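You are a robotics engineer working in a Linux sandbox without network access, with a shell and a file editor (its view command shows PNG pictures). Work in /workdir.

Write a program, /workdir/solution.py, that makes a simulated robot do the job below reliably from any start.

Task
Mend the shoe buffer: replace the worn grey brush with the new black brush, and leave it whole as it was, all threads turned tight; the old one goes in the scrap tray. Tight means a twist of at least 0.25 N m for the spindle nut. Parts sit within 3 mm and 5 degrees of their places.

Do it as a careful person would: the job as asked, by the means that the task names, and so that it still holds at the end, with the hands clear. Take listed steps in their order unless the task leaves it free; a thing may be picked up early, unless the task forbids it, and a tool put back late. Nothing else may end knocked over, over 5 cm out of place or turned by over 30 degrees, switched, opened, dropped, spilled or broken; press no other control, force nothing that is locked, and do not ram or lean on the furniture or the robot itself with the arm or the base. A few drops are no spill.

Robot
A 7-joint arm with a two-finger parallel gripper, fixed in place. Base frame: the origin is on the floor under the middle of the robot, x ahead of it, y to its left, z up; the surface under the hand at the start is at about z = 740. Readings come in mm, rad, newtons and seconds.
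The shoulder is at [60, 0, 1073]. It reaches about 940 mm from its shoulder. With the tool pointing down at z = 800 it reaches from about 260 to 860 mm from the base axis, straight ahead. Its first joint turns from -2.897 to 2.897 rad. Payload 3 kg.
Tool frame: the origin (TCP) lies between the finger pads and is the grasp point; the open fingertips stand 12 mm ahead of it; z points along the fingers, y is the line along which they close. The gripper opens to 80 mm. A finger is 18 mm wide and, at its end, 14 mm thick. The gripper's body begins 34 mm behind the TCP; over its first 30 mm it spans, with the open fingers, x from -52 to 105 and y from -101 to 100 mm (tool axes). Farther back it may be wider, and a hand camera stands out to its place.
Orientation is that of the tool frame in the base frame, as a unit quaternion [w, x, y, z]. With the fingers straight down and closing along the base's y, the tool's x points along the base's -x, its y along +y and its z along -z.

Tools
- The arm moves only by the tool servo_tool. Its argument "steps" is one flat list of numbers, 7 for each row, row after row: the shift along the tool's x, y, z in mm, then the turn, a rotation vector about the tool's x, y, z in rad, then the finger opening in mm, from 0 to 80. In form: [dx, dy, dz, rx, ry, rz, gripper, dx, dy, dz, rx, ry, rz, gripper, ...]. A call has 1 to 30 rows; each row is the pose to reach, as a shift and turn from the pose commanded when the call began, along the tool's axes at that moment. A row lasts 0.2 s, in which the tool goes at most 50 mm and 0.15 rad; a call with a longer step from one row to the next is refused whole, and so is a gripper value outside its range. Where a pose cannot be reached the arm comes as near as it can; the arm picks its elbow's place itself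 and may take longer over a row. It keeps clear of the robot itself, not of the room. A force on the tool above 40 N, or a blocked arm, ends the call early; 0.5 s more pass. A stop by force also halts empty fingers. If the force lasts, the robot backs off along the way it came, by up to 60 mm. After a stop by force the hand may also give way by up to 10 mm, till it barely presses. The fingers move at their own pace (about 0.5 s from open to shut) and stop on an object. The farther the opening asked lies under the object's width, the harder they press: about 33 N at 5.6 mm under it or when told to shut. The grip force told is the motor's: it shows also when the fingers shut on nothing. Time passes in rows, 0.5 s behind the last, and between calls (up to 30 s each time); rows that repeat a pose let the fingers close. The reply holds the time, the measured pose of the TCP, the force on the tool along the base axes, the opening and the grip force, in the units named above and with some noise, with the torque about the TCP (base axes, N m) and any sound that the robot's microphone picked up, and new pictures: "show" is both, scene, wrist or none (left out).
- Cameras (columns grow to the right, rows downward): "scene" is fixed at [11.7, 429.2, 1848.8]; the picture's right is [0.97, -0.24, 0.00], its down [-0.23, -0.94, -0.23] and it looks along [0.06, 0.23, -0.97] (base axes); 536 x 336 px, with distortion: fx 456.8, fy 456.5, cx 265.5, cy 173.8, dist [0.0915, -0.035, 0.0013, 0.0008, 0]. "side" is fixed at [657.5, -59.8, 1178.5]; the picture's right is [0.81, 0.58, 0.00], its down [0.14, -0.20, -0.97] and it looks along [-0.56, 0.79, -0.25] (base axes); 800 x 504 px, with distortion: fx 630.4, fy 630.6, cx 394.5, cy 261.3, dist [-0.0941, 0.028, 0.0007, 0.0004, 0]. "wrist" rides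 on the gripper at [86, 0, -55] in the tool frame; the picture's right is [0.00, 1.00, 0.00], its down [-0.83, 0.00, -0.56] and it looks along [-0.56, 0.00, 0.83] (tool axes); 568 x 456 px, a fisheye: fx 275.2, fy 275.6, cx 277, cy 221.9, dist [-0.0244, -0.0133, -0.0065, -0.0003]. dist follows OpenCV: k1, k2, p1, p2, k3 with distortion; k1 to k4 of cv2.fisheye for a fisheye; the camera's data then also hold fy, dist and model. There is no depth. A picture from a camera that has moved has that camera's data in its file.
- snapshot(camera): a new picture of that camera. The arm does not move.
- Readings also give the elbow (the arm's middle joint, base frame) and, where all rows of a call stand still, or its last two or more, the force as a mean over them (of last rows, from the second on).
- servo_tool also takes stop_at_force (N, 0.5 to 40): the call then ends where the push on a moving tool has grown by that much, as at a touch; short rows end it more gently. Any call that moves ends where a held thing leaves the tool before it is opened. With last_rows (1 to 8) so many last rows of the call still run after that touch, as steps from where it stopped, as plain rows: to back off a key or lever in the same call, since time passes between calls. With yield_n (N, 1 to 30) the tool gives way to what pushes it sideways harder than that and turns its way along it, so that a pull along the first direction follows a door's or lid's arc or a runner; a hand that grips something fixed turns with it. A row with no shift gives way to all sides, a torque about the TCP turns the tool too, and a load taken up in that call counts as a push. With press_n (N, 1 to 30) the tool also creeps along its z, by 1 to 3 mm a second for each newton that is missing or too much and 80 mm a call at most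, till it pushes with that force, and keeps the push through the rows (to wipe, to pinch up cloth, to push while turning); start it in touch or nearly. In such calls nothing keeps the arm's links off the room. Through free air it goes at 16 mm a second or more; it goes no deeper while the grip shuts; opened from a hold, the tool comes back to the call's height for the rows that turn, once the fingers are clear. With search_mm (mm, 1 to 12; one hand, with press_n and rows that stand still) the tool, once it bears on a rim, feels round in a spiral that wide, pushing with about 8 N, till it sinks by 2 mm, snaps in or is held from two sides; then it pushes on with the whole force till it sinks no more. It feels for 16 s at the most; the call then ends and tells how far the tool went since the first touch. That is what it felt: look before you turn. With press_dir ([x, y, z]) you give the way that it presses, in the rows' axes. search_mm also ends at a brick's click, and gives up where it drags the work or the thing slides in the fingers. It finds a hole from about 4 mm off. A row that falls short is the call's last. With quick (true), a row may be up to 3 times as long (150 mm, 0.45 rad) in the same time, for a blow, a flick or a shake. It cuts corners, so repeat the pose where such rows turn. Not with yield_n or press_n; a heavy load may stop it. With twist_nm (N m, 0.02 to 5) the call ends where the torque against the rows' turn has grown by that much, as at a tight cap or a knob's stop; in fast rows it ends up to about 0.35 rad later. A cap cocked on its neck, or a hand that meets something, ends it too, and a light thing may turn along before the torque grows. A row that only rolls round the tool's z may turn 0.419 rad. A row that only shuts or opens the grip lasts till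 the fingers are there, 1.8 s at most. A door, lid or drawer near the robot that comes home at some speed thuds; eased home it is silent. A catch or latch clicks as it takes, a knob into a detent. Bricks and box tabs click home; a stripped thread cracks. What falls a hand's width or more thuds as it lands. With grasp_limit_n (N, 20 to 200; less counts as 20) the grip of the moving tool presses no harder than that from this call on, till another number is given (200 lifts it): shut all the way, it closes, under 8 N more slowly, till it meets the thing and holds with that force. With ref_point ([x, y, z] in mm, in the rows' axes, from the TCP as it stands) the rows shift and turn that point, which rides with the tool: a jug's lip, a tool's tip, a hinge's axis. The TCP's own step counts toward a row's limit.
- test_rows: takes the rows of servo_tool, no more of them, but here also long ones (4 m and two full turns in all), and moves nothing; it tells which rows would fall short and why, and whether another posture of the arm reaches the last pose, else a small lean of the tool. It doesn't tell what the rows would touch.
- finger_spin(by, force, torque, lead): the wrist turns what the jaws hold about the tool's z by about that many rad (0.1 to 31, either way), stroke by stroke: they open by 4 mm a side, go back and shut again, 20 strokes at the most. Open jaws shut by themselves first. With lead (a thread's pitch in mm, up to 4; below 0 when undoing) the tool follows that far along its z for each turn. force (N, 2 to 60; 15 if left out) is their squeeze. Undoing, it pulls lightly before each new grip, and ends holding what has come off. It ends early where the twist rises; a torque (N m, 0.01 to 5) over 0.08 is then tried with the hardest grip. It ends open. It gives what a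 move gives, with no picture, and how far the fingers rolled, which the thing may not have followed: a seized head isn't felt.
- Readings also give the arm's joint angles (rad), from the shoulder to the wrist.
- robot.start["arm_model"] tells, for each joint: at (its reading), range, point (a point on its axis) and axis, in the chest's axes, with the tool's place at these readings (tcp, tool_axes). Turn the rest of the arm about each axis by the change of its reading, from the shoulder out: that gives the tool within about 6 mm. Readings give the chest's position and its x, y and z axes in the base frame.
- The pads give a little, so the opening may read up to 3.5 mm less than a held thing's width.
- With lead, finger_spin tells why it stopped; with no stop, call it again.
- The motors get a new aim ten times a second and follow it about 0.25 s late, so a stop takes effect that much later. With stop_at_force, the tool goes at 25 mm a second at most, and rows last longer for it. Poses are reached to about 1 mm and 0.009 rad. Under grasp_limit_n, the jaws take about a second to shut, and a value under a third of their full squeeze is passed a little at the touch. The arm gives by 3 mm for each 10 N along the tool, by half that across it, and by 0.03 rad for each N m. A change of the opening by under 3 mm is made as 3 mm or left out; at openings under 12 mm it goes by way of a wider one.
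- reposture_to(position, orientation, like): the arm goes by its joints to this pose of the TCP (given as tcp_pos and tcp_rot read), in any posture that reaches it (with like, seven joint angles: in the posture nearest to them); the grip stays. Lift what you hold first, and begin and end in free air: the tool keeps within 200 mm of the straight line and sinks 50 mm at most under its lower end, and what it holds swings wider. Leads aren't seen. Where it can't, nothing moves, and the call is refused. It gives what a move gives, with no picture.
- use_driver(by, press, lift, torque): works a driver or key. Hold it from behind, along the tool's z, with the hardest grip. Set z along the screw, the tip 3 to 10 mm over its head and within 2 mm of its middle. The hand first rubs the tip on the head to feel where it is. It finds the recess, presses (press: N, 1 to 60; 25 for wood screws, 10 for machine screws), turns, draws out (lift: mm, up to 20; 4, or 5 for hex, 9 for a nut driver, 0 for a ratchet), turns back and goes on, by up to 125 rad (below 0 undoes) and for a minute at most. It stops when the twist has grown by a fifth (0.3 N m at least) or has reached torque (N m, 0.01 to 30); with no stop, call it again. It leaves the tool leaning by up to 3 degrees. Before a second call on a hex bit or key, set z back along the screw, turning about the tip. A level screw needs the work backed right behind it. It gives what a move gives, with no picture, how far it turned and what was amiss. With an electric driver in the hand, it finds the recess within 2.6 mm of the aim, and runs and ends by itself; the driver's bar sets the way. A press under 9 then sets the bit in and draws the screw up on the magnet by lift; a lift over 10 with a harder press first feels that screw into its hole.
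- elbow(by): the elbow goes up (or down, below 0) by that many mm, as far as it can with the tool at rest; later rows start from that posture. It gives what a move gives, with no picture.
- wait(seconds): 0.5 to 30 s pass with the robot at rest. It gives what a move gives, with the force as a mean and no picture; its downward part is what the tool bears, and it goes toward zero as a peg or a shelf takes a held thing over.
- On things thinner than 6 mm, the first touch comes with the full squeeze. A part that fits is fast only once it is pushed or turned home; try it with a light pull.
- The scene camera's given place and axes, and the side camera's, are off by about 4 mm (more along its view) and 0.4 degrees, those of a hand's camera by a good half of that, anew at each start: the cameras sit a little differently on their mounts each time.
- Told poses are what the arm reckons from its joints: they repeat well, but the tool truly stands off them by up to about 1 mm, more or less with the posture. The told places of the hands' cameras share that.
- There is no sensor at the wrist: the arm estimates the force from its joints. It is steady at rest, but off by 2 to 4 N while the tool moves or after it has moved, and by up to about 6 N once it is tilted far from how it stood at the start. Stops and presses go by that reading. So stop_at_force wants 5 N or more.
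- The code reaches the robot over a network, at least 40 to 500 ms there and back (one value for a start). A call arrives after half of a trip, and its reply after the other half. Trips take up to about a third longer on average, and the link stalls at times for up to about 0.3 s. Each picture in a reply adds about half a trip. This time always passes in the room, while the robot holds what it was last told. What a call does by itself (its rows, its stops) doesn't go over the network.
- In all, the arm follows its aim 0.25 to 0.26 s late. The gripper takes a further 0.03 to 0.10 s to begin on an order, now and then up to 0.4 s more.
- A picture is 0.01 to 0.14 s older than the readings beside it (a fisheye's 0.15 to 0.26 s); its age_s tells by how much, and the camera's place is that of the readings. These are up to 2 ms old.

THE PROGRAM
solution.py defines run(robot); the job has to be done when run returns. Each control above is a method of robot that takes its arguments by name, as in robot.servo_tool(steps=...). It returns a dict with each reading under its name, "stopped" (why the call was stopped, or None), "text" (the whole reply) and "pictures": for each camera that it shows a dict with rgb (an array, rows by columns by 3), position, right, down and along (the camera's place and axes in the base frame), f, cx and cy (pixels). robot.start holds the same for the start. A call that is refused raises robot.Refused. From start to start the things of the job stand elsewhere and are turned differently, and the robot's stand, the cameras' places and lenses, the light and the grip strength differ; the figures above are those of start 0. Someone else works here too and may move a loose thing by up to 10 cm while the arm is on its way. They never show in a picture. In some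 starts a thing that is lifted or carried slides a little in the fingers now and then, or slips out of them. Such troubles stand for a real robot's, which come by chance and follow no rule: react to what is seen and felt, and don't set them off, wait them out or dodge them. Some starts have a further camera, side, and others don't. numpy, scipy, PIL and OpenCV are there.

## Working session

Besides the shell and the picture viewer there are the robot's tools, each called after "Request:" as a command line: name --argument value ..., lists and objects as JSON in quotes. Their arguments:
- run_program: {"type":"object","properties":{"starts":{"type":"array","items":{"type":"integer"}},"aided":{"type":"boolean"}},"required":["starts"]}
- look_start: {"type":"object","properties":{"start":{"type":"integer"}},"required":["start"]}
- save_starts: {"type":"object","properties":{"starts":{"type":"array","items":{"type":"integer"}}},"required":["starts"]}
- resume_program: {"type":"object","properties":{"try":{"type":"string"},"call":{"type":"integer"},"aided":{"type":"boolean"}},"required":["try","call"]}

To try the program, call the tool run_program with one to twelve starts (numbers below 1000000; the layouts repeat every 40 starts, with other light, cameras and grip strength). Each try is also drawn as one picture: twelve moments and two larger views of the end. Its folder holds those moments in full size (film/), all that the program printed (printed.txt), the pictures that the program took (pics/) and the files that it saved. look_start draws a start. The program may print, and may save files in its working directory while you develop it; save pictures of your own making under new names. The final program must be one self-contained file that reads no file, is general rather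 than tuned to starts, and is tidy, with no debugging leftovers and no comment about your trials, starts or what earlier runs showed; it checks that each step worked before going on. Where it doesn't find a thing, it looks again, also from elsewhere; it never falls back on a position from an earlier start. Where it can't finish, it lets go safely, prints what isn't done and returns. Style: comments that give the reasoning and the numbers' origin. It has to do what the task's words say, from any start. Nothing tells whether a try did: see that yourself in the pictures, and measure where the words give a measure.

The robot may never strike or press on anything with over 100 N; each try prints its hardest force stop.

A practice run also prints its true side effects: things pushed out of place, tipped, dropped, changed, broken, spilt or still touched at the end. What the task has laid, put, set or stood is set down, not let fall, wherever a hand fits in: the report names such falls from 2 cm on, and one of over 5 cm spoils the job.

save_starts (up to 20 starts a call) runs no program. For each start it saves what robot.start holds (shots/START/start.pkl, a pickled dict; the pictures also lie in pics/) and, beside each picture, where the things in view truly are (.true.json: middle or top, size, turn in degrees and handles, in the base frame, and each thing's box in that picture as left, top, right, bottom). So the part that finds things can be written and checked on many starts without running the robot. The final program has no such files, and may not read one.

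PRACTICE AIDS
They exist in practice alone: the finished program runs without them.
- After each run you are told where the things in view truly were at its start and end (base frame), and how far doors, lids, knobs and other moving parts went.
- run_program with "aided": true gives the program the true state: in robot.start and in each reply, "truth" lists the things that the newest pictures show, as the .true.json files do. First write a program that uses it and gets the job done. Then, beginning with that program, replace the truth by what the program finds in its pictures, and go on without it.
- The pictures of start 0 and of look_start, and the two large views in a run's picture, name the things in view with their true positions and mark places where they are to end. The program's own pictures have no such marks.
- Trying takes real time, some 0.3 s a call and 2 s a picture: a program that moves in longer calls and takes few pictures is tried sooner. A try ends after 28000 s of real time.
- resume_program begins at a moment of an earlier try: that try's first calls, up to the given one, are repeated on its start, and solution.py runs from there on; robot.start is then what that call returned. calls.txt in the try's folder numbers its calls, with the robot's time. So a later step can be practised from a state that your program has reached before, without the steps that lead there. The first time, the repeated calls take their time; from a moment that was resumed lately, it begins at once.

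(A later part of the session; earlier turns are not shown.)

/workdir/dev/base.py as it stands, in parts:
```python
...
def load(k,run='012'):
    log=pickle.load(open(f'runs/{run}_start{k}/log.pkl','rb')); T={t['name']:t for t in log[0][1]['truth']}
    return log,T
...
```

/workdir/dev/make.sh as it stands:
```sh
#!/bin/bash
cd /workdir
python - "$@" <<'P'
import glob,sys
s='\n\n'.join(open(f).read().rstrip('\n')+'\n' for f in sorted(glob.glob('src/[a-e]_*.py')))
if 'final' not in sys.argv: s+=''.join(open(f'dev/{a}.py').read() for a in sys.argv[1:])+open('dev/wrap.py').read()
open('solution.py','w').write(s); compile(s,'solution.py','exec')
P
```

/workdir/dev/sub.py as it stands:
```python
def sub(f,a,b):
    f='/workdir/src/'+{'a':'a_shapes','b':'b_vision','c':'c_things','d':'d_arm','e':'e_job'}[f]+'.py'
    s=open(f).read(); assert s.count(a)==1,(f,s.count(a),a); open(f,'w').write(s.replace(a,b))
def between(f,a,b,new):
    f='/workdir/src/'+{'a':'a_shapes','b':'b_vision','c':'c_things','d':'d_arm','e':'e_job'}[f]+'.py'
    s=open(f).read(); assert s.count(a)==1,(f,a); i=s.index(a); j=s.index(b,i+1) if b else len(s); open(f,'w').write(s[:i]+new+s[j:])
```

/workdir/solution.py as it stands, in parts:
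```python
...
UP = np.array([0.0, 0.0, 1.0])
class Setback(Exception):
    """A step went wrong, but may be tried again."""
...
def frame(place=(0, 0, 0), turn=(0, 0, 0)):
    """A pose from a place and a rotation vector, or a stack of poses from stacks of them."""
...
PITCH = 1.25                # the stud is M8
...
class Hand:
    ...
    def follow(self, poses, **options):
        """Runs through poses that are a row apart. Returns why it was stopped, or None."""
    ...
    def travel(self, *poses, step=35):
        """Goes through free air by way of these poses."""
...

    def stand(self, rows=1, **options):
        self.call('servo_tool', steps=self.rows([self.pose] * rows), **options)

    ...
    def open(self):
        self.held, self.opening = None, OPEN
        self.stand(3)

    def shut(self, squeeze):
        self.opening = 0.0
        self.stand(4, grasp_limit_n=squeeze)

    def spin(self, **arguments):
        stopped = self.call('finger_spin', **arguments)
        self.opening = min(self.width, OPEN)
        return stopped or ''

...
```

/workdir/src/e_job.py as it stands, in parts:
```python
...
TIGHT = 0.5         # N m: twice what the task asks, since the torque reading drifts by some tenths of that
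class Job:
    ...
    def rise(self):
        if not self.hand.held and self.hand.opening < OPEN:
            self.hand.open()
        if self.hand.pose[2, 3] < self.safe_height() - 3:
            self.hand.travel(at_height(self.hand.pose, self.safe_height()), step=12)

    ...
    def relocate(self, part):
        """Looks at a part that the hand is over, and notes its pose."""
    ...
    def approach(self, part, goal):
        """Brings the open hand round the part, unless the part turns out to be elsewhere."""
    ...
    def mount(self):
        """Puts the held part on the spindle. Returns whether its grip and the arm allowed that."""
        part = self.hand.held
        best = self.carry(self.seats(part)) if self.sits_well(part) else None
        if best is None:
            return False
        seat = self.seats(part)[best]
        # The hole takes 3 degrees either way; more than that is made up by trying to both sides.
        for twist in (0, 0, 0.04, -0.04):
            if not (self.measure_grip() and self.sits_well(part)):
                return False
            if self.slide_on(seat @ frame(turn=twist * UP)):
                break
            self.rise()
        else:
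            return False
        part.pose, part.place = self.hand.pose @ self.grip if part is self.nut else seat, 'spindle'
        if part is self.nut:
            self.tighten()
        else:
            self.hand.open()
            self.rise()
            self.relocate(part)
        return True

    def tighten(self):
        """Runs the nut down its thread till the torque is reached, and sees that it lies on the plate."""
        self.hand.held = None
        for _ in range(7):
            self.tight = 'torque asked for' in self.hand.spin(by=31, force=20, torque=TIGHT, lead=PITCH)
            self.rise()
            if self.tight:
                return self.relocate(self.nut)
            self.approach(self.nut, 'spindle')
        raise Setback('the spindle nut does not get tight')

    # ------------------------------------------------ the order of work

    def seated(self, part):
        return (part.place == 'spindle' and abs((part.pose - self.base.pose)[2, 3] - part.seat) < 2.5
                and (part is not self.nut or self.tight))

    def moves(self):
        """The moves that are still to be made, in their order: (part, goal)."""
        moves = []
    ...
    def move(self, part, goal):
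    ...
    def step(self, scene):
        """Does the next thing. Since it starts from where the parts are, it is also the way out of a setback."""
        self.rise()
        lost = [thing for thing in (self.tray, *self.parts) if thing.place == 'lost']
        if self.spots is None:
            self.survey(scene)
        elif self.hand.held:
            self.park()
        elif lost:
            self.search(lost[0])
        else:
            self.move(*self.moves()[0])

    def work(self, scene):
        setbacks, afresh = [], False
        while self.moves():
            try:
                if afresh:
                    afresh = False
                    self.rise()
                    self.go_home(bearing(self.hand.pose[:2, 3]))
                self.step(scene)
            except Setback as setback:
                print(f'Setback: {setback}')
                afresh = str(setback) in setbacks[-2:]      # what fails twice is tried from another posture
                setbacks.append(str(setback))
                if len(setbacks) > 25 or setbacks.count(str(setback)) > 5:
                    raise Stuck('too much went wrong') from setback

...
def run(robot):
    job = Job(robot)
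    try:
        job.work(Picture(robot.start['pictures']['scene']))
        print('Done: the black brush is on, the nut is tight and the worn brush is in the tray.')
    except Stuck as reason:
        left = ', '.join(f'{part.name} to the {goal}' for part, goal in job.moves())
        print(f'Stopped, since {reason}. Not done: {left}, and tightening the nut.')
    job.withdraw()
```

```bash
cd /workdir; python - <<'E'
exec(open('/workdir/dev/sub.py').read())
sub('d','''    def stand(self, rows=1, **options):''','''    def twist(self, by, torque):
        """Rolls about the fingers' axis, unless it meets that torque first. Returns whether it did.

        At 0.025 rad a row, the hand goes only 2 degrees on in the quarter second that a stop takes.
        """
        rolls = frame(turn=np.outer(np.linspace(0, by, round(by / 0.025) + 1)[1:], UP))
        return 'torque grew' in (self.follow(list(self.pose @ rolls), twist_nm=torque) or '')

    def stand(self, rows=1, **options):''')
sub('e','''        if part is self.nut:
            self.tighten()
        else:
            self.hand.open()
            self.rise()
            self.relocate(part)
        return True
''','''        if part is self.nut:
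            self.run_down()
        else:
            self.hand.open()
        self.rise()
        self.relocate(part)
        return True
''')
between('e','    def tighten(self):','    # ------------------------------------------------ the order of work','''    def run_down(self):
        """Spins the nut down its thread till it meets resistance."""
        self.hand.held = None
        for _ in range(7):
            if 'torque asked for' in self.hand.spin(by=31, force=20, torque=TIGHT, lead=PITCH):
                return
            self.rise()
            self.approach(self.nut, 'spindle')
        raise Setback('the spindle nut does not go down its thread')

    def tighten(self):
        """Turns the nut on in slow strokes till it stands the torque, and sees that it lies on the plate.

        One torque stop is no proof, as a jolt can set it off while the nut still runs free: it takes three
        in one grip. The strokes add up to two turns, which is the height that seated() allows for.
        """
        self.approach(self.nut, 'spindle')
        hold = self.hand.pose
        for _ in range(32):
            self.hand.shut(self.nut.squeeze)
            self.tight = all(self.hand.twist(by, TIGHT) for by in (0.4, 0.15, 0.15))
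            self.hand.open()
            if self.tight:
                self.rise()
                return self.relocate(self.nut)
            self.hand.travel(hold)
        raise Setback('the spindle nut does not get tight')

''')
sub('e','''        return (part.place == 'spindle' and abs((part.pose - self.base.pose)[2, 3] - part.seat) < 2.5
                and (part is not self.nut or self.tight))''','''        return part.place == 'spindle' and abs((part.pose - self.base.pose)[2, 3] - part.seat) < 2.5''')
sub('e','''        else:
            self.move(*self.moves()[0])''','''        elif self.moves():
            self.move(*self.moves()[0])
        else:
            self.tighten()''')
sub('e','while self.moves():','while self.moves() or not self.tight:')
sub('e','''        left = ', '.join(f'{part.name} to the {goal}' for part, goal in job.moves())
        print(f'Stopped, since {reason}. Not done: {left}, and tightening the nut.')''','''        left = [f'{part.name} to the {goal}' for part, goal in job.moves()] + ['tightening the nut']
        print(f'Stopped, since {reason}. Not done: {", ".join(left)}.')''')
E
sed -n '/def mount/,/def move(/p' src/e_job.py
# development-only: a separate proof load after the program has returned
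cat > dev/proof.py <<'E'

# ======== dev: proof load
def proof(robot):
    def yaw(r): return next((t['yaw'] for t in r.get('truth', []) if t['name'] == 'spindle nut'), None)
    def hold(g, n=2, **k): return robot.servo_tool(steps=[0, 0, 0, 0, 0, 0, g] * n, **k)
    def roll(by, g, n, **k): return robot.servo_tool(steps=[v for i in range(1, n + 1) for v in (0, 0, 0, 0, 0, by * i / n, g)], **k)
    r = hold(70, show='wrist'); y0 = yaw(r); dz = r['tcp_pos'][2] - 910
    robot.servo_tool(steps=[v for k in range(1, 21) for v in (0, 0, dz * k / 20, 0, 0, 0, 70)], stop_at_force=10)
    r = hold(0, 6, grasp_limit_n=200); out = [f"grip {r['gripper_force']} N, width {r['gripper_width']}"]
    for limit in (0.25, 0.3, 0.35, 0.4):
        s = roll(0.3, 0, 12, twist_nm=limit)['stopped']; y = yaw(hold(0, 1, show='wrist'))
        out.append(f"{limit}: {'stop' if s else 'PASSED'}, nut {None if None in (y, y0) else (y0 - y + 180) % 360 - 180} deg")
    print('proof:', '; '.join(out)); hold(70, 5)
    robot.servo_tool(steps=[v for k in range(1, 11) for v in (0, 0, -dz * k / 10, 0, 0, 0, 70)])
E
cat > dev/thenproof.py <<'E'
_plain = run
def run(robot):
    _plain(robot); proof(robot)
E
cat > dev/short.py <<'E'
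# dev: back the nut off after the run-down, so that the slow strokes start on a free nut
def _run_down(self):
    self.hand.held = None
    for _ in range(40):
        if self.hand.spin(by=3, force=20, torque=0.07, lead=PITCH): break
        if _ % 3 == 2: self.rise(); self.approach(self.nut, 'spindle')
    self.hand.spin(by=-2.5, force=30, torque=1.5, lead=-PITCH)
Job.run_down = _run_down
E
dev/make.sh proof thenproof; tail -3 solution.py
```

```text
    def mount(self):
        """Puts the held part on the spindle. Returns whether its grip and the arm allowed that."""
        part = self.hand.held
        best = self.carry(self.seats(part)) if self.sits_well(part) else None
        if best is None:
            return False
        seat = self.seats(part)[best]
        # The hole takes 3 degrees either way; more than that is made up by trying to both sides.
        for twist in (0, 0, 0.04, -0.04):
            if not (self.measure_grip() and self.sits_well(part)):
                return False
            if self.slide_on(seat @ frame(turn=twist * UP)):
                break
            self.rise()
        else:
            return False
        part.pose, part.place = self.hand.pose @ self.grip if part is self.nut else seat, 'spindle'
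        if part is self.nut:
            self.run_down()
        else:
            self.hand.open()
        self.rise()
        self.relocate(part)
        return True

    def run_down(self):
        """Spins the nut down its thread till it meets resistance."""
        self.hand.held = None
        for _ in range(7):
            if 'torque asked for' in self.hand.spin(by=31, force=20, torque=TIGHT, lead=PITCH):
                return
            self.rise()
            self.approach(self.nut, 'spindle')
        raise Setback('the spindle nut does not go down its thread')

    def tighten(self):
        """Turns the nut on in slow strokes till it stands the torque, and sees that it lies on the plate.

        One torque stop is no proof, as a jolt can set it off while the nut still runs free: it takes three
        in one grip. The strokes add up to two turns, which is the height that seated() allows for.
        """
        self.approach(self.nut, 'spindle')
        hold = self.hand.pose
        for _ in range(32):
            self.hand.shut(self.nut.squeeze)
            self.tight = all(self.hand.twist(by, TIGHT) for by in (0.4, 0.15, 0.15))
            self.hand.open()
            if self.tight:
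                self.rise()
                return self.relocate(self.nut)
            self.hand.travel(hold)
        raise Setback('the spindle nut does not get tight')

    # ------------------------------------------------ the order of work

    def seated(self, part):
        return part.place == 'spindle' and abs((part.pose - self.base.pose)[2, 3] - part.seat) < 2.5

    def moves(self):
        """The moves that are still to be made, in their order: (part, goal)."""
        moves = []
        if self.worn.place == 'spindle':
            moves += [(part, 'table') for part in self.stack if part.place != 'table']
        if self.worn.place != 'tray':
            moves.append((self.worn, 'tray'))
        return moves + [(part, 'spindle') for part in dropwhile(self.seated, (self.fresh, *self.stack[::-1]))]

    def move(self, part, goal):
    finally:
        say('cpu %.0f s' % (time.process_time() - t00))
        pickle.dump(dict(start=strip(robot.start), log=log), open('log.pkl', 'wb'))
```

Request:
run_program --starts '[2029,2035,2026,2002,2021,2024,2030,2028]' --aided true

```text
start 2029: the program ran to its end; ended at 895 s after 263 calls; force stops 0; side effects: none; picture: runs/040_start2029/film.png
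truly, at the start (base frame, mm): black brush middle [794.0, -198.0, 759.0], turned 95.0 degrees; polishing disc middle [690.0, 130.0, 871.0], turned -90.0 degrees; clamp plate middle [690.0, 130.0, 891.0], turned -90.0 degrees; spindle nut middle [690.0, 130.0, 905.0], turned -90.0 degrees; worn grey brush middle [690.0, 130.0, 821.0], turned -90.0 degrees; scrap top [615.0, -60.0, 744.0], turned -90.0 degrees
truly, at the end (base frame, mm): black brush middle [690.0, 130.0, 821.0], turned 90.0 degrees; polishing disc middle [690.0, 130.0, 871.0], turned -90.0 degrees; clamp plate middle [690.0, 130.0, 891.0], turned 180.0 degrees; spindle nut middle [690.0, 130.0, 905.0], turned -32.0 degrees; worn grey brush middle [616.0, -61.0, 763.0], turned -104.0 degrees; scrap top [615.0, -60.0, 744.0], turned -90.0 degrees; scrap tray middle [615.0, -60.0, 752.0], turned -90.0 degrees; shoe buffer leaflet middle [946.0, 278.0, 873.0], turned -100.0 degrees
Setback: the clamp plate has left the fingers
Done: the black brush is on, the nut is tight and the worn brush is in the tray.
proof: grip 37.2 N, width 36.8; 0.25: stop, nut 0.0 deg; 0.3: stop, nut 0.0 deg; 0.35: stop, nut 0.0 deg; 0.4: stop, nut 0.0 deg

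start 2035: the program ran to its end; ended at 853 s after 229 calls; force stops 0; side effects: none; picture: runs/040_start2035/film.png
truly, at the start (base frame, mm): black brush middle [881.0, 42.0, 759.0], turned 18.0 degrees; polishing disc middle [790.0, 230.0, 871.0], turned -90.0 degrees; clamp plate middle [790.0, 230.0, 891.0], turned -90.0 degrees; spindle nut middle [790.0, 230.0, 905.0], turned -90.0 degrees; worn grey brush middle [790.0, 230.0, 821.0], turned -90.0 degrees; scrap top [715.0, 40.0, 744.0], turned -90.0 degrees
truly, at the end (base frame, mm): black brush middle [790.0, 230.0, 821.0], turned 0.0 degrees; polishing disc middle [790.0, 231.0, 871.0], turned -90.0 degrees; clamp plate middle [790.0, 230.0, 891.0], turned -91.0 degrees; spindle nut middle [790.0, 230.0, 905.0], turned -112.0 degrees; worn grey brush middle [716.0, 40.0, 763.0], turned -105.0 degrees; scrap top [715.0, 40.0, 744.0], turned -90.0 degrees; scrap tray middle [715.0, 40.0, 752.0], turned -90.0 degrees; shoe buffer leaflet middle [1107.0, 250.0, 873.0], turned -91.0 degrees
Done: the black brush is on, the nut is tight and the worn brush is in the tray.
proof: grip 31.7 N, width 36.6; 0.25: stop, nut 0.0 deg; 0.3: stop, nut 0.0 deg; 0.35: stop, nut 0.0 deg; 0.4: stop, nut 0.0 deg

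start 2026: the program ran to its end; ended at 886 s after 231 calls; force stops 0; side effects: none; picture: runs/040_start2026/film.png
truly, at the start (base frame, mm): black brush middle [860.0, 90.0, 759.0], turned -159.0 degrees; spindle spacer middle [790.0, 230.0, 848.0], turned -90.0 degrees; polishing disc middle [790.0, 230.0, 871.0], turned -90.0 degrees; clamp plate middle [790.0, 230.0, 891.0], turned -90.0 degrees; spindle nut middle [790.0, 230.0, 905.0], turned -90.0 degrees; worn grey brush middle [790.0, 230.0, 821.0], turned -90.0 degrees; scrap top [715.0, 40.0, 744.0], turned -90.0 degrees
truly, at the end (base frame, mm): black brush middle [790.0, 231.0, 821.0], turned -180.0 degrees; spindle spacer middle [790.0, 230.0, 848.0], turned -90.0 degrees; polishing disc middle [790.0, 230.0, 871.0], turned -90.0 degrees; clamp plate middle [790.0, 231.0, 891.0], turned -90.0 degrees; spindle nut middle [790.0, 230.0, 905.0], turned -105.0 degrees; worn grey brush middle [718.0, 40.0, 763.0], turned -120.0 degrees; scrap top [715.0, 40.0, 744.0], turned -90.0 degrees; scrap tray middle [715.0, 40.0, 752.0], turned -90.0 degrees; shoe buffer leaflet middle [1098.0, 217.0, 873.0], turned -92.0 degrees
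Done: the black brush is on, the nut is tight and the worn brush is in the tray.
proof: grip 37.6 N, width 37.0; 0.25: stop, nut 0.0 deg; 0.3: stop, nut 0.0 deg; 0.35: stop, nut 0.0 deg; 0.4: stop, nut 0.0 deg

start 2002: the program ran to its end; ended at 880 s after 256 calls; force stops 0; side effects: none; picture: runs/040_start2002/film.png
truly, at the start (base frame, mm): black brush middle [605.0, -543.0, 759.0], turned 59.0 degrees; spindle spacer middle [651.0, -325.0, 848.0], turned -135.0 degrees; polishing disc middle [651.0, -325.0, 871.0], turned -135.0 degrees; clamp plate middle [651.0, -325.0, 891.0], turned -135.0 degrees; spindle nut middle [651.0, -325.0, 905.0], turned -135.0 degrees; worn grey brush middle [651.0, -325.0, 821.0], turned -135.0 degrees; scrap top [463.0, -407.0, 744.0], turned -135.0 degrees
truly, at the end (base frame, mm): black brush middle [651.0, -326.0, 821.0], turned -45.0 degrees; spindle spacer middle [651.0, -325.0, 848.0], turned -136.0 degrees; polishing disc middle [651.0, -325.0, 871.0], turned -136.0 degrees; clamp plate middle [651.0, -325.0, 891.0], turned -137.0 degrees; spindle nut middle [651.0, -325.0, 905.0], turned -102.0 degrees; worn grey brush middle [464.0, -408.0, 763.0], turned -135.0 degrees; scrap top [463.0, -407.0, 744.0], turned -135.0 degrees; shoe buffer leaflet middle [886.0, -390.0, 873.0], turned -138.0 degrees; scrap tray middle [463.0, -407.0, 752.0], turned -135.0 degrees
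Setback: the clamp plate has left the fingers
Done: the black brush is on, the nut is tight and the worn brush is in the tray.
proof: grip 38.0 N, width 36.7; 0.25: stop, nut 0.0 deg; 0.3: stop, nut 0.0 deg; 0.35: stop, nut 0.0 deg; 0.4: stop, nut 0.0 deg

start 2021: the program ran to its end; ended at 880 s after 272 calls; force stops 0; side effects: none; picture: runs/040_start2021/film.png
truly, at the start (base frame, mm): black brush middle [890.0, 30.0, 759.0], turned -83.0 degrees; spindle spacer middle [790.0, 180.0, 848.0], turned -90.0 degrees; polishing disc middle [790.0, 180.0, 871.0], turned -90.0 degrees; clamp plate middle [790.0, 180.0, 891.0], turned -90.0 degrees; spindle nut middle [790.0, 180.0, 905.0], turned -90.0 degrees; worn grey brush middle [790.0, 180.0, 821.0], turned -90.0 degrees; scrap top [715.0, -10.0, 744.0], turned -90.0 degrees
truly, at the end (base frame, mm): black brush middle [790.0, 180.0, 821.0], turned -91.0 degrees; spindle spacer middle [790.0, 180.0, 848.0], turned -91.0 degrees; polishing disc middle [790.0, 180.0, 871.0], turned -89.0 degrees; clamp plate middle [790.0, 180.0, 891.0], turned -90.0 degrees; spindle nut middle [790.0, 180.0, 905.0], turned -131.0 degrees; worn grey brush middle [717.0, -10.0, 763.0], turned -120.0 degrees; scrap top [715.0, -10.0, 744.0], turned -90.0 degrees; scrap tray middle [715.0, -10.0, 752.0], turned -90.0 degrees; shoe buffer leaflet middle [1097.0, 162.0, 873.0], turned -87.0 degrees
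Done: the black brush is on, the nut is tight and the worn brush is in the tray.
proof: grip 41.2 N, width 36.2; 0.25: stop, nut 0.0 deg; 0.3: stop, nut 0.0 deg; 0.35: stop, nut 0.0 deg; 0.4: stop, nut 0.0 deg

start 2024: the program ran to its end; ended at 912 s after 251 calls; force stops 0; side effects: none; picture: runs/040_start2024/film.png
truly, at the start (base frame, mm): black brush middle [662.0, -13.0, 759.0], turned -1.0 degrees; polishing disc middle [690.0, 330.0, 871.0], turned -90.0 degrees; clamp plate middle [690.0, 330.0, 891.0], turned -90.0 degrees; spindle nut middle [690.0, 330.0, 905.0], turned -90.0 degrees; worn grey brush middle [690.0, 330.0, 821.0], turned -90.0 degrees; scrap top [615.0, 140.0, 744.0], turned -90.0 degrees
truly, at the end (base frame, mm): black brush middle [690.0, 330.0, 821.0], turned 90.0 degrees; polishing disc middle [690.0, 330.0, 871.0], turned -90.0 degrees; clamp plate middle [690.0, 330.0, 891.0], turned -90.0 degrees; spindle nut middle [690.0, 330.0, 905.0], turned -169.0 degrees; worn grey brush middle [618.0, 141.0, 763.0], turned -135.0 degrees; scrap top [615.0, 140.0, 744.0], turned -90.0 degrees; shoe buffer leaflet middle [911.0, 340.0, 873.0], turned -89.0 degrees; scrap tray middle [615.0, 140.0, 752.0], turned -90.0 degrees
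Setback: the spindle spacer is not where it was
Done: the black brush is on, the nut is tight and the worn brush is in the tray.
proof: grip 38.8 N, width 37.0; 0.25: stop, nut 0.0 deg; 0.3: stop, nut 0.0 deg; 0.35: stop, nut 0.0 deg; 0.4: stop, nut 0.0 deg

start 2030: the program ran to its end; ended at 899 s after 237 calls; force stops 0; side effects: none; picture: runs/040_start2030/film.png
truly, at the start (base frame, mm): black brush middle [679.0, 531.0, 759.0], turned 105.0 degrees; polishing disc middle [467.0, 580.0, 871.0], turned -45.0 degrees; clamp plate middle [467.0, 580.0, 891.0], turned -45.0 degrees; spindle nut middle [467.0, 580.0, 905.0], turned -45.0 degrees; worn grey brush middle [467.0, 580.0, 821.0], turned -45.0 degrees; scrap top [548.0, 392.0, 744.0], turned -45.0 degrees; scrap tray middle [548.0, 392.0, 752.0], turned -45.0 degrees
truly, at the end (base frame, mm): black brush middle [467.0, 580.0, 821.0], turned 45.0 degrees; polishing disc middle [467.0, 580.0, 871.0], turned -45.0 degrees; clamp plate middle [467.0, 580.0, 891.0], turned -44.0 degrees; spindle nut middle [467.0, 580.0, 905.0], turned -61.0 degrees; worn grey brush middle [548.0, 392.0, 763.0], turned -60.0 degrees; scrap top [548.0, 392.0, 744.0], turned -45.0 degrees; shoe buffer leaflet middle [505.0, 809.0, 873.0], turned -46.0 degrees; scrap tray middle [548.0, 392.0, 752.0], turned -45.0 degrees
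Done: the black brush is on, the nut is tight and the worn brush is in the tray.
proof: grip 29.9 N, width 36.5; 0.25: stop, nut 0.0 deg; 0.3: stop, nut 0.0 deg; 0.35: stop, nut 0.0 deg; 0.4: stop, nut 0.0 deg

start 2028: the program ran to its end; ended at 865 s after 239 calls; force stops 0; side effects: none; picture: runs/040_start2028/film.png
truly, at the start (base frame, mm): black brush middle [584.0, 584.0, 759.0], turned -149.0 degrees; spindle spacer middle [361.0, 686.0, 848.0], turned -45.0 degrees; polishing disc middle [361.0, 686.0, 871.0], turned -45.0 degrees; clamp plate middle [361.0, 686.0, 891.0], turned -45.0 degrees; spindle nut middle [361.0, 686.0, 905.0], turned -45.0 degrees; worn grey brush middle [361.0, 686.0, 821.0], turned -45.0 degrees; scrap top [442.0, 499.0, 744.0], turned -45.0 degrees; scrap tray middle [442.0, 499.0, 752.0], turned -45.0 degrees
truly, at the end (base frame, mm): black brush middle [361.0, 686.0, 821.0], turned -135.0 degrees; spindle spacer middle [361.0, 686.0, 848.0], turned -45.0 degrees; polishing disc middle [361.0, 686.0, 871.0], turned -46.0 degrees; clamp plate middle [361.0, 686.0, 891.0], turned -45.0 degrees; spindle nut middle [361.0, 686.0, 905.0], turned -71.0 degrees; worn grey brush middle [443.0, 499.0, 763.0], turned -60.0 degrees; scrap top [442.0, 499.0, 744.0], turned -45.0 degrees; shoe buffer leaflet middle [439.0, 884.0, 873.0], turned -52.0 degrees; scrap tray middle [442.0, 499.0, 752.0], turned -45.0 degrees
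Done: the black brush is on, the nut is tight and the worn brush is in the tray.
proof: grip 34.1 N, width 36.5; 0.25: stop, nut 0.0 deg; 0.3: stop, nut 0.0 deg; 0.35: stop, nut 0.0 deg; 0.4: stop, nut 0.0 deg
```

```bash
cd /workdir; python - <<'E'
import glob,pickle,numpy as np
from scipy.spatial.transform import Rotation as R
for f in sorted(glob.glob('runs/040*/log.pkl')):
    log=pickle.load(open(f,'rb'))['log']
    k=max(i for i,(n,w,r,j) in enumerate(log) if 'run_down.spin' in w)
    s=''; prev=None; yaws=[]
    for n,w,r,j in log[k:]:
        if 'proof' in w: break
        t=next((t for t in r.get('truth',[]) if t['name']=='spindle nut'),None)
        if t and r['pictures']: yaws.append(t['yaw'])
        q=R.from_quat(np.roll(r['tcp_rot'],-1))
        if w.endswith('twist'): s+=f"{np.degrees((prev.inv()*q).magnitude()):.0f}{'S' if r['stopped'] else ''} "
        if w.endswith('shut'): s+='| '
        prev=q
    print(f.split('/')[1], s, 'yaw',yaws[0],'->',yaws[-1], 'maxF', max(round(np.linalg.norm(r['contact_force'])) for n,w,r,j in log[k:]))
E
```

```text
040_start2002 | 23 | 16S 1S 1S  yaw -68.0 -> -102.0 maxF 7
040_start2021 | 3S 8 | 8S 9 | 23 | 23 | 4S 9 | 2S 8 | 21S 1S 0S  yaw -53.0 -> -131.0 maxF 7
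040_start2024 | 22 | 1S 1S 0S  yaw -169.0 -> -169.0 maxF 6
040_start2026 | 2S 1S 1S  yaw -105.0 -> -105.0 maxF 9
040_start2028 | 0S 0S 0S  yaw -71.0 -> -71.0 maxF 6
040_start2029 | 2S 9 | 8S 8 | 17S 8 | 1S 0S 0S  yaw -3.0 -> -32.0 maxF 8
040_start2030 | 1S 0S 0S  yaw -61.0 -> -61.0 maxF 7
040_start2035 | 1S 0S 1S  yaw -112.0 -> -112.0 maxF 7
```

```bash
cd /workdir; grep -n "run_down.spin\|tighten" runs/040_start2021/trace.txt | cut -c1-175 | head -24; cat > solution.py <<'E'
import numpy as np
def run(robot):
    def yaw(r): return next(t for t in r['truth'] if t['name'] == 'spindle nut')['yaw']
    def hold(g, n=2, **k): return robot.servo_tool(steps=[0, 0, 0, 0, 0, 0, g] * n, **k)
    def roll(by, g, n, **k): return robot.servo_tool(steps=[v for i in range(1, n + 1) for v in (0, 0, 0, 0, 0, by * i / n, g)], **k)
    r = hold(70, show='wrist'); print('before', yaw(r), r['tcp_pos'])
    L = [0.1, 0.15, 0.2, 0.25, 0.3, 0.35, 0.4, 0.45, 0.5, 0.6, 0.7, 0.85, 1.0]; stuck = 0
    for step in range(16):
        j = r['joint angles'][6]
        r = hold(0, 5, grasp_limit_n=200, show='wrist'); y0 = yaw(r); s = f"shut w {r['gripper_width']} Mz {r['moment'][2]} yaw {y0}:"
        for limit in L:
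            r = roll(0.2, 0, 8, twist_nm=limit, show='wrist'); s += f" {limit}{'S' if r['stopped'] else 'p'}({yaw(r):.0f})"
            if not r['stopped']: break
        print(s); stuck = stuck + 1 if abs(yaw(r) - y0) < 3 else 0
        r = hold(70, 4); r = roll(j - r['joint angles'][6], 70, 8)
        if stuck >= 2: break
E
```

```text
279:199 655.5 move.mount.run_down.spin [790.  180.1 913.1] az 87 t -0.7 F [-1.3  1.1 -0.2] w 55.5 |  fingers rolled: 19.548 strokes: 7
290:207 731.2 move.mount.run_down.spin [789.9 180.1 910.5] az 85 t 0.4 F [ 0.8  0.  -1.9] w 57.5 |  fingers rolled: 16.057 strokes: 6
301:215 781.8 move.mount.run_down.spin [790.  180.3 910.5] az 142 t 0.0 F [ 0.1  0.2 -2.2] w 56.2 | the twist at the wrist rose to the torque asked for fingers rolled: 3.456 s
307:219 787.1 tighten.approach.travel [790.5 181.3 946.1] az 144 t -0.0 F [ 0.9  0.2 -1.7] w 70.2 |  
308:220 787.8 tighten.approach.relocate.look.look [790.5 181.4 946.1] az 144 t -0.0 F [ 0.9  0.  -1.6] w 70.2 |  
310:221 789.0 tighten.approach.close_in.travel [791.6 181.2 954.7] az 144 t -0.0 F [-0.3  0.7 -1.4] w 70.2 |  
311:222 789.8 tighten.approach.close_in.relocate.look.look [791.5 181.2 954.7] az 144 t -0.0 F [-0.5  0.5 -1.4] w 70.2 |  
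313:223 793.7 tighten.approach.close_in.feel [790.4 180.7 910.2] az 144 t -0.0 F [ 0.3  0.  -1.4] w 70.2 |  
314:224 795.2 tighten.shut [789.9 180.1 910.5] az 144 t -0.0 F [-2.  -2.9 -0.9] w 36.2 |  
315:225 796.7 tighten.twist [790.1 180.  910.5] az 140 t 0.1 F [ 0.2 -1.5 -1. ] w 36.2 | stopped in row 4: the torque grew by the amount asked; the c stopped in row 4: the tor
316:226 798.6 tighten.twist [790.1 180.  910.5] az 132 t 0.1 F [ 0.2 -0.1 -0.7] w 36.2 |  
317:227 800.0 tighten.open [790.1 179.9 910.5] az 132 t 0.1 F [-1.  -0.2 -0.9] w 70.2 |  
318:228 801.2 tighten.travel [790.7 180.8 910.2] az 144 t 0.1 F [-0.3  1.2 -1.1] w 70.2 |  
319:229 802.8 tighten.shut [790.2 180.3 910.3] az 144 t 0.1 F [-1.5 -1.3 -0.5] w 37.0 |  
320:230 804.8 tighten.twist [790.2 180.3 910.3] az 136 t 0.2 F [ 1.5 -1.4 -1.1] w 37.0 | stopped in row 7: the torque grew by the amount asked; the c stopped in row 7: the tor
321:231 806.8 tighten.twist [790.2 180.3 910.2] az 128 t 0.2 F [ 1.   1.4 -1.4] w 37.0 |  
322:232 808.2 tighten.open [790.2 180.3 910.2] az 128 t 0.2 F [ 1.1  1.7 -1.6] w 70.0 |  
323:233 809.5 tighten.travel [790.4 180.7 910.4] az 144 t 0.1 F [-0.9  0.3 -0.9] w 70.0 |  
324:234 811.6 tighten.shut [790.1 180.3 910.1] az 144 t 0.0 F [-2.3 -2.3 -0.5] w 36.2 |  
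325:235 816.0 tighten.twist [790.1 180.3 910. ] az 121 t 0.0 F [ 2.7 -0.9 -0.7] w 36.2 |  
326:236 817.4 tighten.open [790.5 180.8 910.2] az 121 t 0.0 F [-0.5  0.2 -0.6] w 70.2 |  
327:237 818.9 tighten.travel [790.4 180.8 910.4] az 144 t -0.4 F [ 0.1  0.1 -1.5] w 70.2 |  
328:238 820.7 tighten.shut [790.  180.4 910.1] az 144 t -0.4 F [-2.7 -0.7  0.1] w 37.0 |  
329:239 824.7 tighten.twist [790.1 180.5 910. ] az 121 t -0.3 F [-3.9  0.   1.9] w 37.0 |  
```

Request:
resume_program --try "040_start2021" --call 223 --aided true

```text
start 2021: the program ran to its end; ended at 888 s after 60 calls; force stops 0; side effects: none; picture: runs/041_start2021/film.png
truly, at the start (base frame, mm): black brush middle [890.0, 30.0, 759.0], turned -83.0 degrees; spindle spacer middle [790.0, 180.0, 848.0], turned -90.0 degrees; polishing disc middle [790.0, 180.0, 871.0], turned -90.0 degrees; clamp plate middle [790.0, 180.0, 891.0], turned -90.0 degrees; spindle nut middle [790.0, 180.0, 905.0], turned -90.0 degrees; worn grey brush middle [790.0, 180.0, 821.0], turned -90.0 degrees; scrap top [715.0, -10.0, 744.0], turned -90.0 degrees
truly, at the end (base frame, mm): black brush middle [790.0, 180.0, 821.0], turned -91.0 degrees; spindle spacer middle [790.0, 180.0, 848.0], turned -91.0 degrees; polishing disc middle [790.0, 180.0, 871.0], turned -89.0 degrees; clamp plate middle [790.0, 180.0, 891.0], turned -90.0 degrees; spindle nut middle [790.0, 180.0, 905.0], turned -120.0 degrees; worn grey brush middle [717.0, -10.0, 763.0], turned -120.0 degrees; scrap top [715.0, -10.0, 744.0], turned -90.0 degrees; scrap tray middle [715.0, -10.0, 752.0], turned -90.0 degrees; shoe buffer leaflet middle [1097.0, 162.0, 873.0], turned -87.0 degrees
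before -53.0 [790.2, 180.8, 910.5]
shut w 36.2 Mz 0.05 yaw -52.0: 0.1S(-53) 0.15S(-56) 0.2S(-63) 0.25S(-64) 0.3p(-74)
shut w 37.0 Mz 0.19 yaw -74.0: 0.1p(-86)
shut w 36.2 Mz 0.07 yaw -86.0: 0.1S(-86) 0.15p(-97)
shut w 37.0 Mz 0.15 yaw -97.0: 0.1S(-97) 0.15p(-108)
shut w 36.8 Mz 0.14 yaw -108.0: 0.1S(-109) 0.15p(-120)
shut w 36.5 Mz 0.03 yaw -120.0: 0.1S(-120) 0.15S(-120) 0.2S(-120) 0.25S(-120) 0.3S(-120) 0.35S(-120) 0.4S(-120) 0.45S(-120) 0.5S(-120) 0.6S(-120) 0.7S(-120) 0.85S(-120) 1.0p(-120)
shut w 36.2 Mz -0.12 yaw -120.0: 0.1S(-120) 0.15S(-120) 0.2S(-120) 0.25S(-120) 0.3S(-120) 0.35S(-120) 0.4S(-120) 0.45S(-120) 0.5S(-120) 0.6S(-120) 0.7S(-120) 0.85S(-120) 1.0p(-120)
```

```bash
cd /workdir; cp solution.py dev/tight_check4.py; dev/make.sh final
```

```text
(no output)
```

```bash
cd /workdir; grep -n "tighten.approach.close_in.feel" runs/040_start2029/trace.txt runs/040_start2002/trace.txt | cut -c1-120; cat > solution.py <<'E'
import numpy as np
def run(robot):
    def yaw(r): return next(t for t in r['truth'] if t['name'] == 'spindle nut')['yaw']
    def hold(g, n=2, **k): return robot.servo_tool(steps=[0, 0, 0, 0, 0, 0, g] * n, **k)
    def roll(by, g, n, **k): return robot.servo_tool(steps=[v for i in [*range(1, n + 1), n] for v in (0, 0, 0, 0, 0, by * i / n, g)], **k)
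    def az(r):
        w, x, y, z = r['tcp_rot']; return np.degrees(2 * np.arctan2(y, x))
    def d(a, b): return (a - b + 180) % 360 - 180
    r = hold(70, show='wrist'); y0 = yaw(r); a0 = az(r); print('before', y0)
    for cycle in range(8):
        # back off to about 45 degrees before the place where the run-down stopped
        r = hold(0, 5, grasp_limit_n=200, show='wrist')
        back = np.radians(d(y0 + 45 + 3 * cycle, yaw(r))); r = roll(-back, 0, 20)
        r = hold(70, 4); r = roll(np.radians(d(az(r), a0)), 70, 20); s = ''
        for stroke in range(3):
            r = hold(0, 5, show='wrist'); s += f' [{d(yaw(r), y0):.0f}]'; a = az(r)
            while d(a, az(r)) < 17 and len(s) < 150:
                b = az(r); r = roll(0.15, 0, 6, twist_nm=0.5); s += f" {d(b, az(r)):.0f}{'S' if r['stopped'] else ''}"
            r = hold(70, 4); r = roll(np.radians(d(az(r), a0)), 70, 8)
        print(s)
E
```

```text
runs/040_start2029/trace.txt:325:227 836.2 tighten.approach.close_in.feel [689.4 131.  910.2] az -112 t -0.1 F [-1.8 -0.
runs/040_start2002/trace.txt:329:231 836.6 tighten.approach.close_in.feel [ 648.5 -325.9  911.4] az 164 t 0.1 F [ 0.2  0
```

Request:
resume_program --try "040_start2021" --call 223 --aided true

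```text
start 2021: the program ran to its end; ended at 1160 s after 160 calls; force stops 0; side effects: none; picture: runs/042_start2021/film.png
truly, at the start (base frame, mm): black brush middle [890.0, 30.0, 759.0], turned -83.0 degrees; spindle spacer middle [790.0, 180.0, 848.0], turned -90.0 degrees; polishing disc middle [790.0, 180.0, 871.0], turned -90.0 degrees; clamp plate middle [790.0, 180.0, 891.0], turned -90.0 degrees; spindle nut middle [790.0, 180.0, 905.0], turned -90.0 degrees; worn grey brush middle [790.0, 180.0, 821.0], turned -90.0 degrees; scrap top [715.0, -10.0, 744.0], turned -90.0 degrees
truly, at the end (base frame, mm): black brush middle [790.0, 180.0, 821.0], turned -91.0 degrees; spindle spacer middle [790.0, 180.0, 848.0], turned -91.0 degrees; polishing disc middle [790.0, 180.0, 871.0], turned -90.0 degrees; clamp plate middle [790.0, 180.0, 891.0], turned -91.0 degrees; spindle nut middle [790.0, 180.0, 905.0], turned -48.0 degrees; worn grey brush middle [717.0, -10.0, 763.0], turned -120.0 degrees; scrap top [715.0, -10.0, 744.0], turned -90.0 degrees; scrap tray middle [715.0, -10.0, 752.0], turned -90.0 degrees; shoe buffer leaflet middle [1097.0, 162.0, 873.0], turned -87.0 degrees
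before -53.0
 [44] 9 8 [28] 8 9 [11] 8 9
 [49] 9 7S 8 [25] 8 9 [8] 8 9
 [52] 9 8 9 [26] 9 9 [12] 9 8 9
 [53] 9 8 [36] 9 8 [18] 9 8 9
 [57] 9 9 [41] 9 9 [24] 8 9
 [56] 9 8 9 [34] 9 9 [17] 8 9
 [63] 9 8 9 [37] 9 8 [20] 8 9
 [65] 9 8 [48] 8 9 9 [22] 9 8
```

```bash
cd /workdir; cp solution.py dev/tight_check5.py; dev/make.sh final
```

```text
(no output)
```

```bash
cd /workdir; python - <<'E'
exec(open('/workdir/dev/sub.py').read())
sub('e','''        One torque stop is no proof, as a jolt can set it off while the nut still runs free: it takes three
        in one grip. The strokes add up to two turns, which is the height that seated() allows for.''','''        One torque stop is no proof, as a brief peak can end a stroke while the nut still runs free: it takes
        four in one grip. The strokes add up to two turns, which is the height that seated() allows for.''')
sub('e','for by in (0.4, 0.15, 0.15))','for by in (0.4, 0.15, 0.15, 0.15))')
E
dev/make.sh final; cp solution.py candidate_043.py; awk 'length>120{print "long line "FNR}' solution.py; grep -n "open(\|pickle\|truth" solution.py
```

```text
885:    def open(self):
967:            self.hand.open()
1296:            self.hand.open()
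1377:            self.hand.open()
1403:            self.hand.open()
1471:                    self.hand.open()
```

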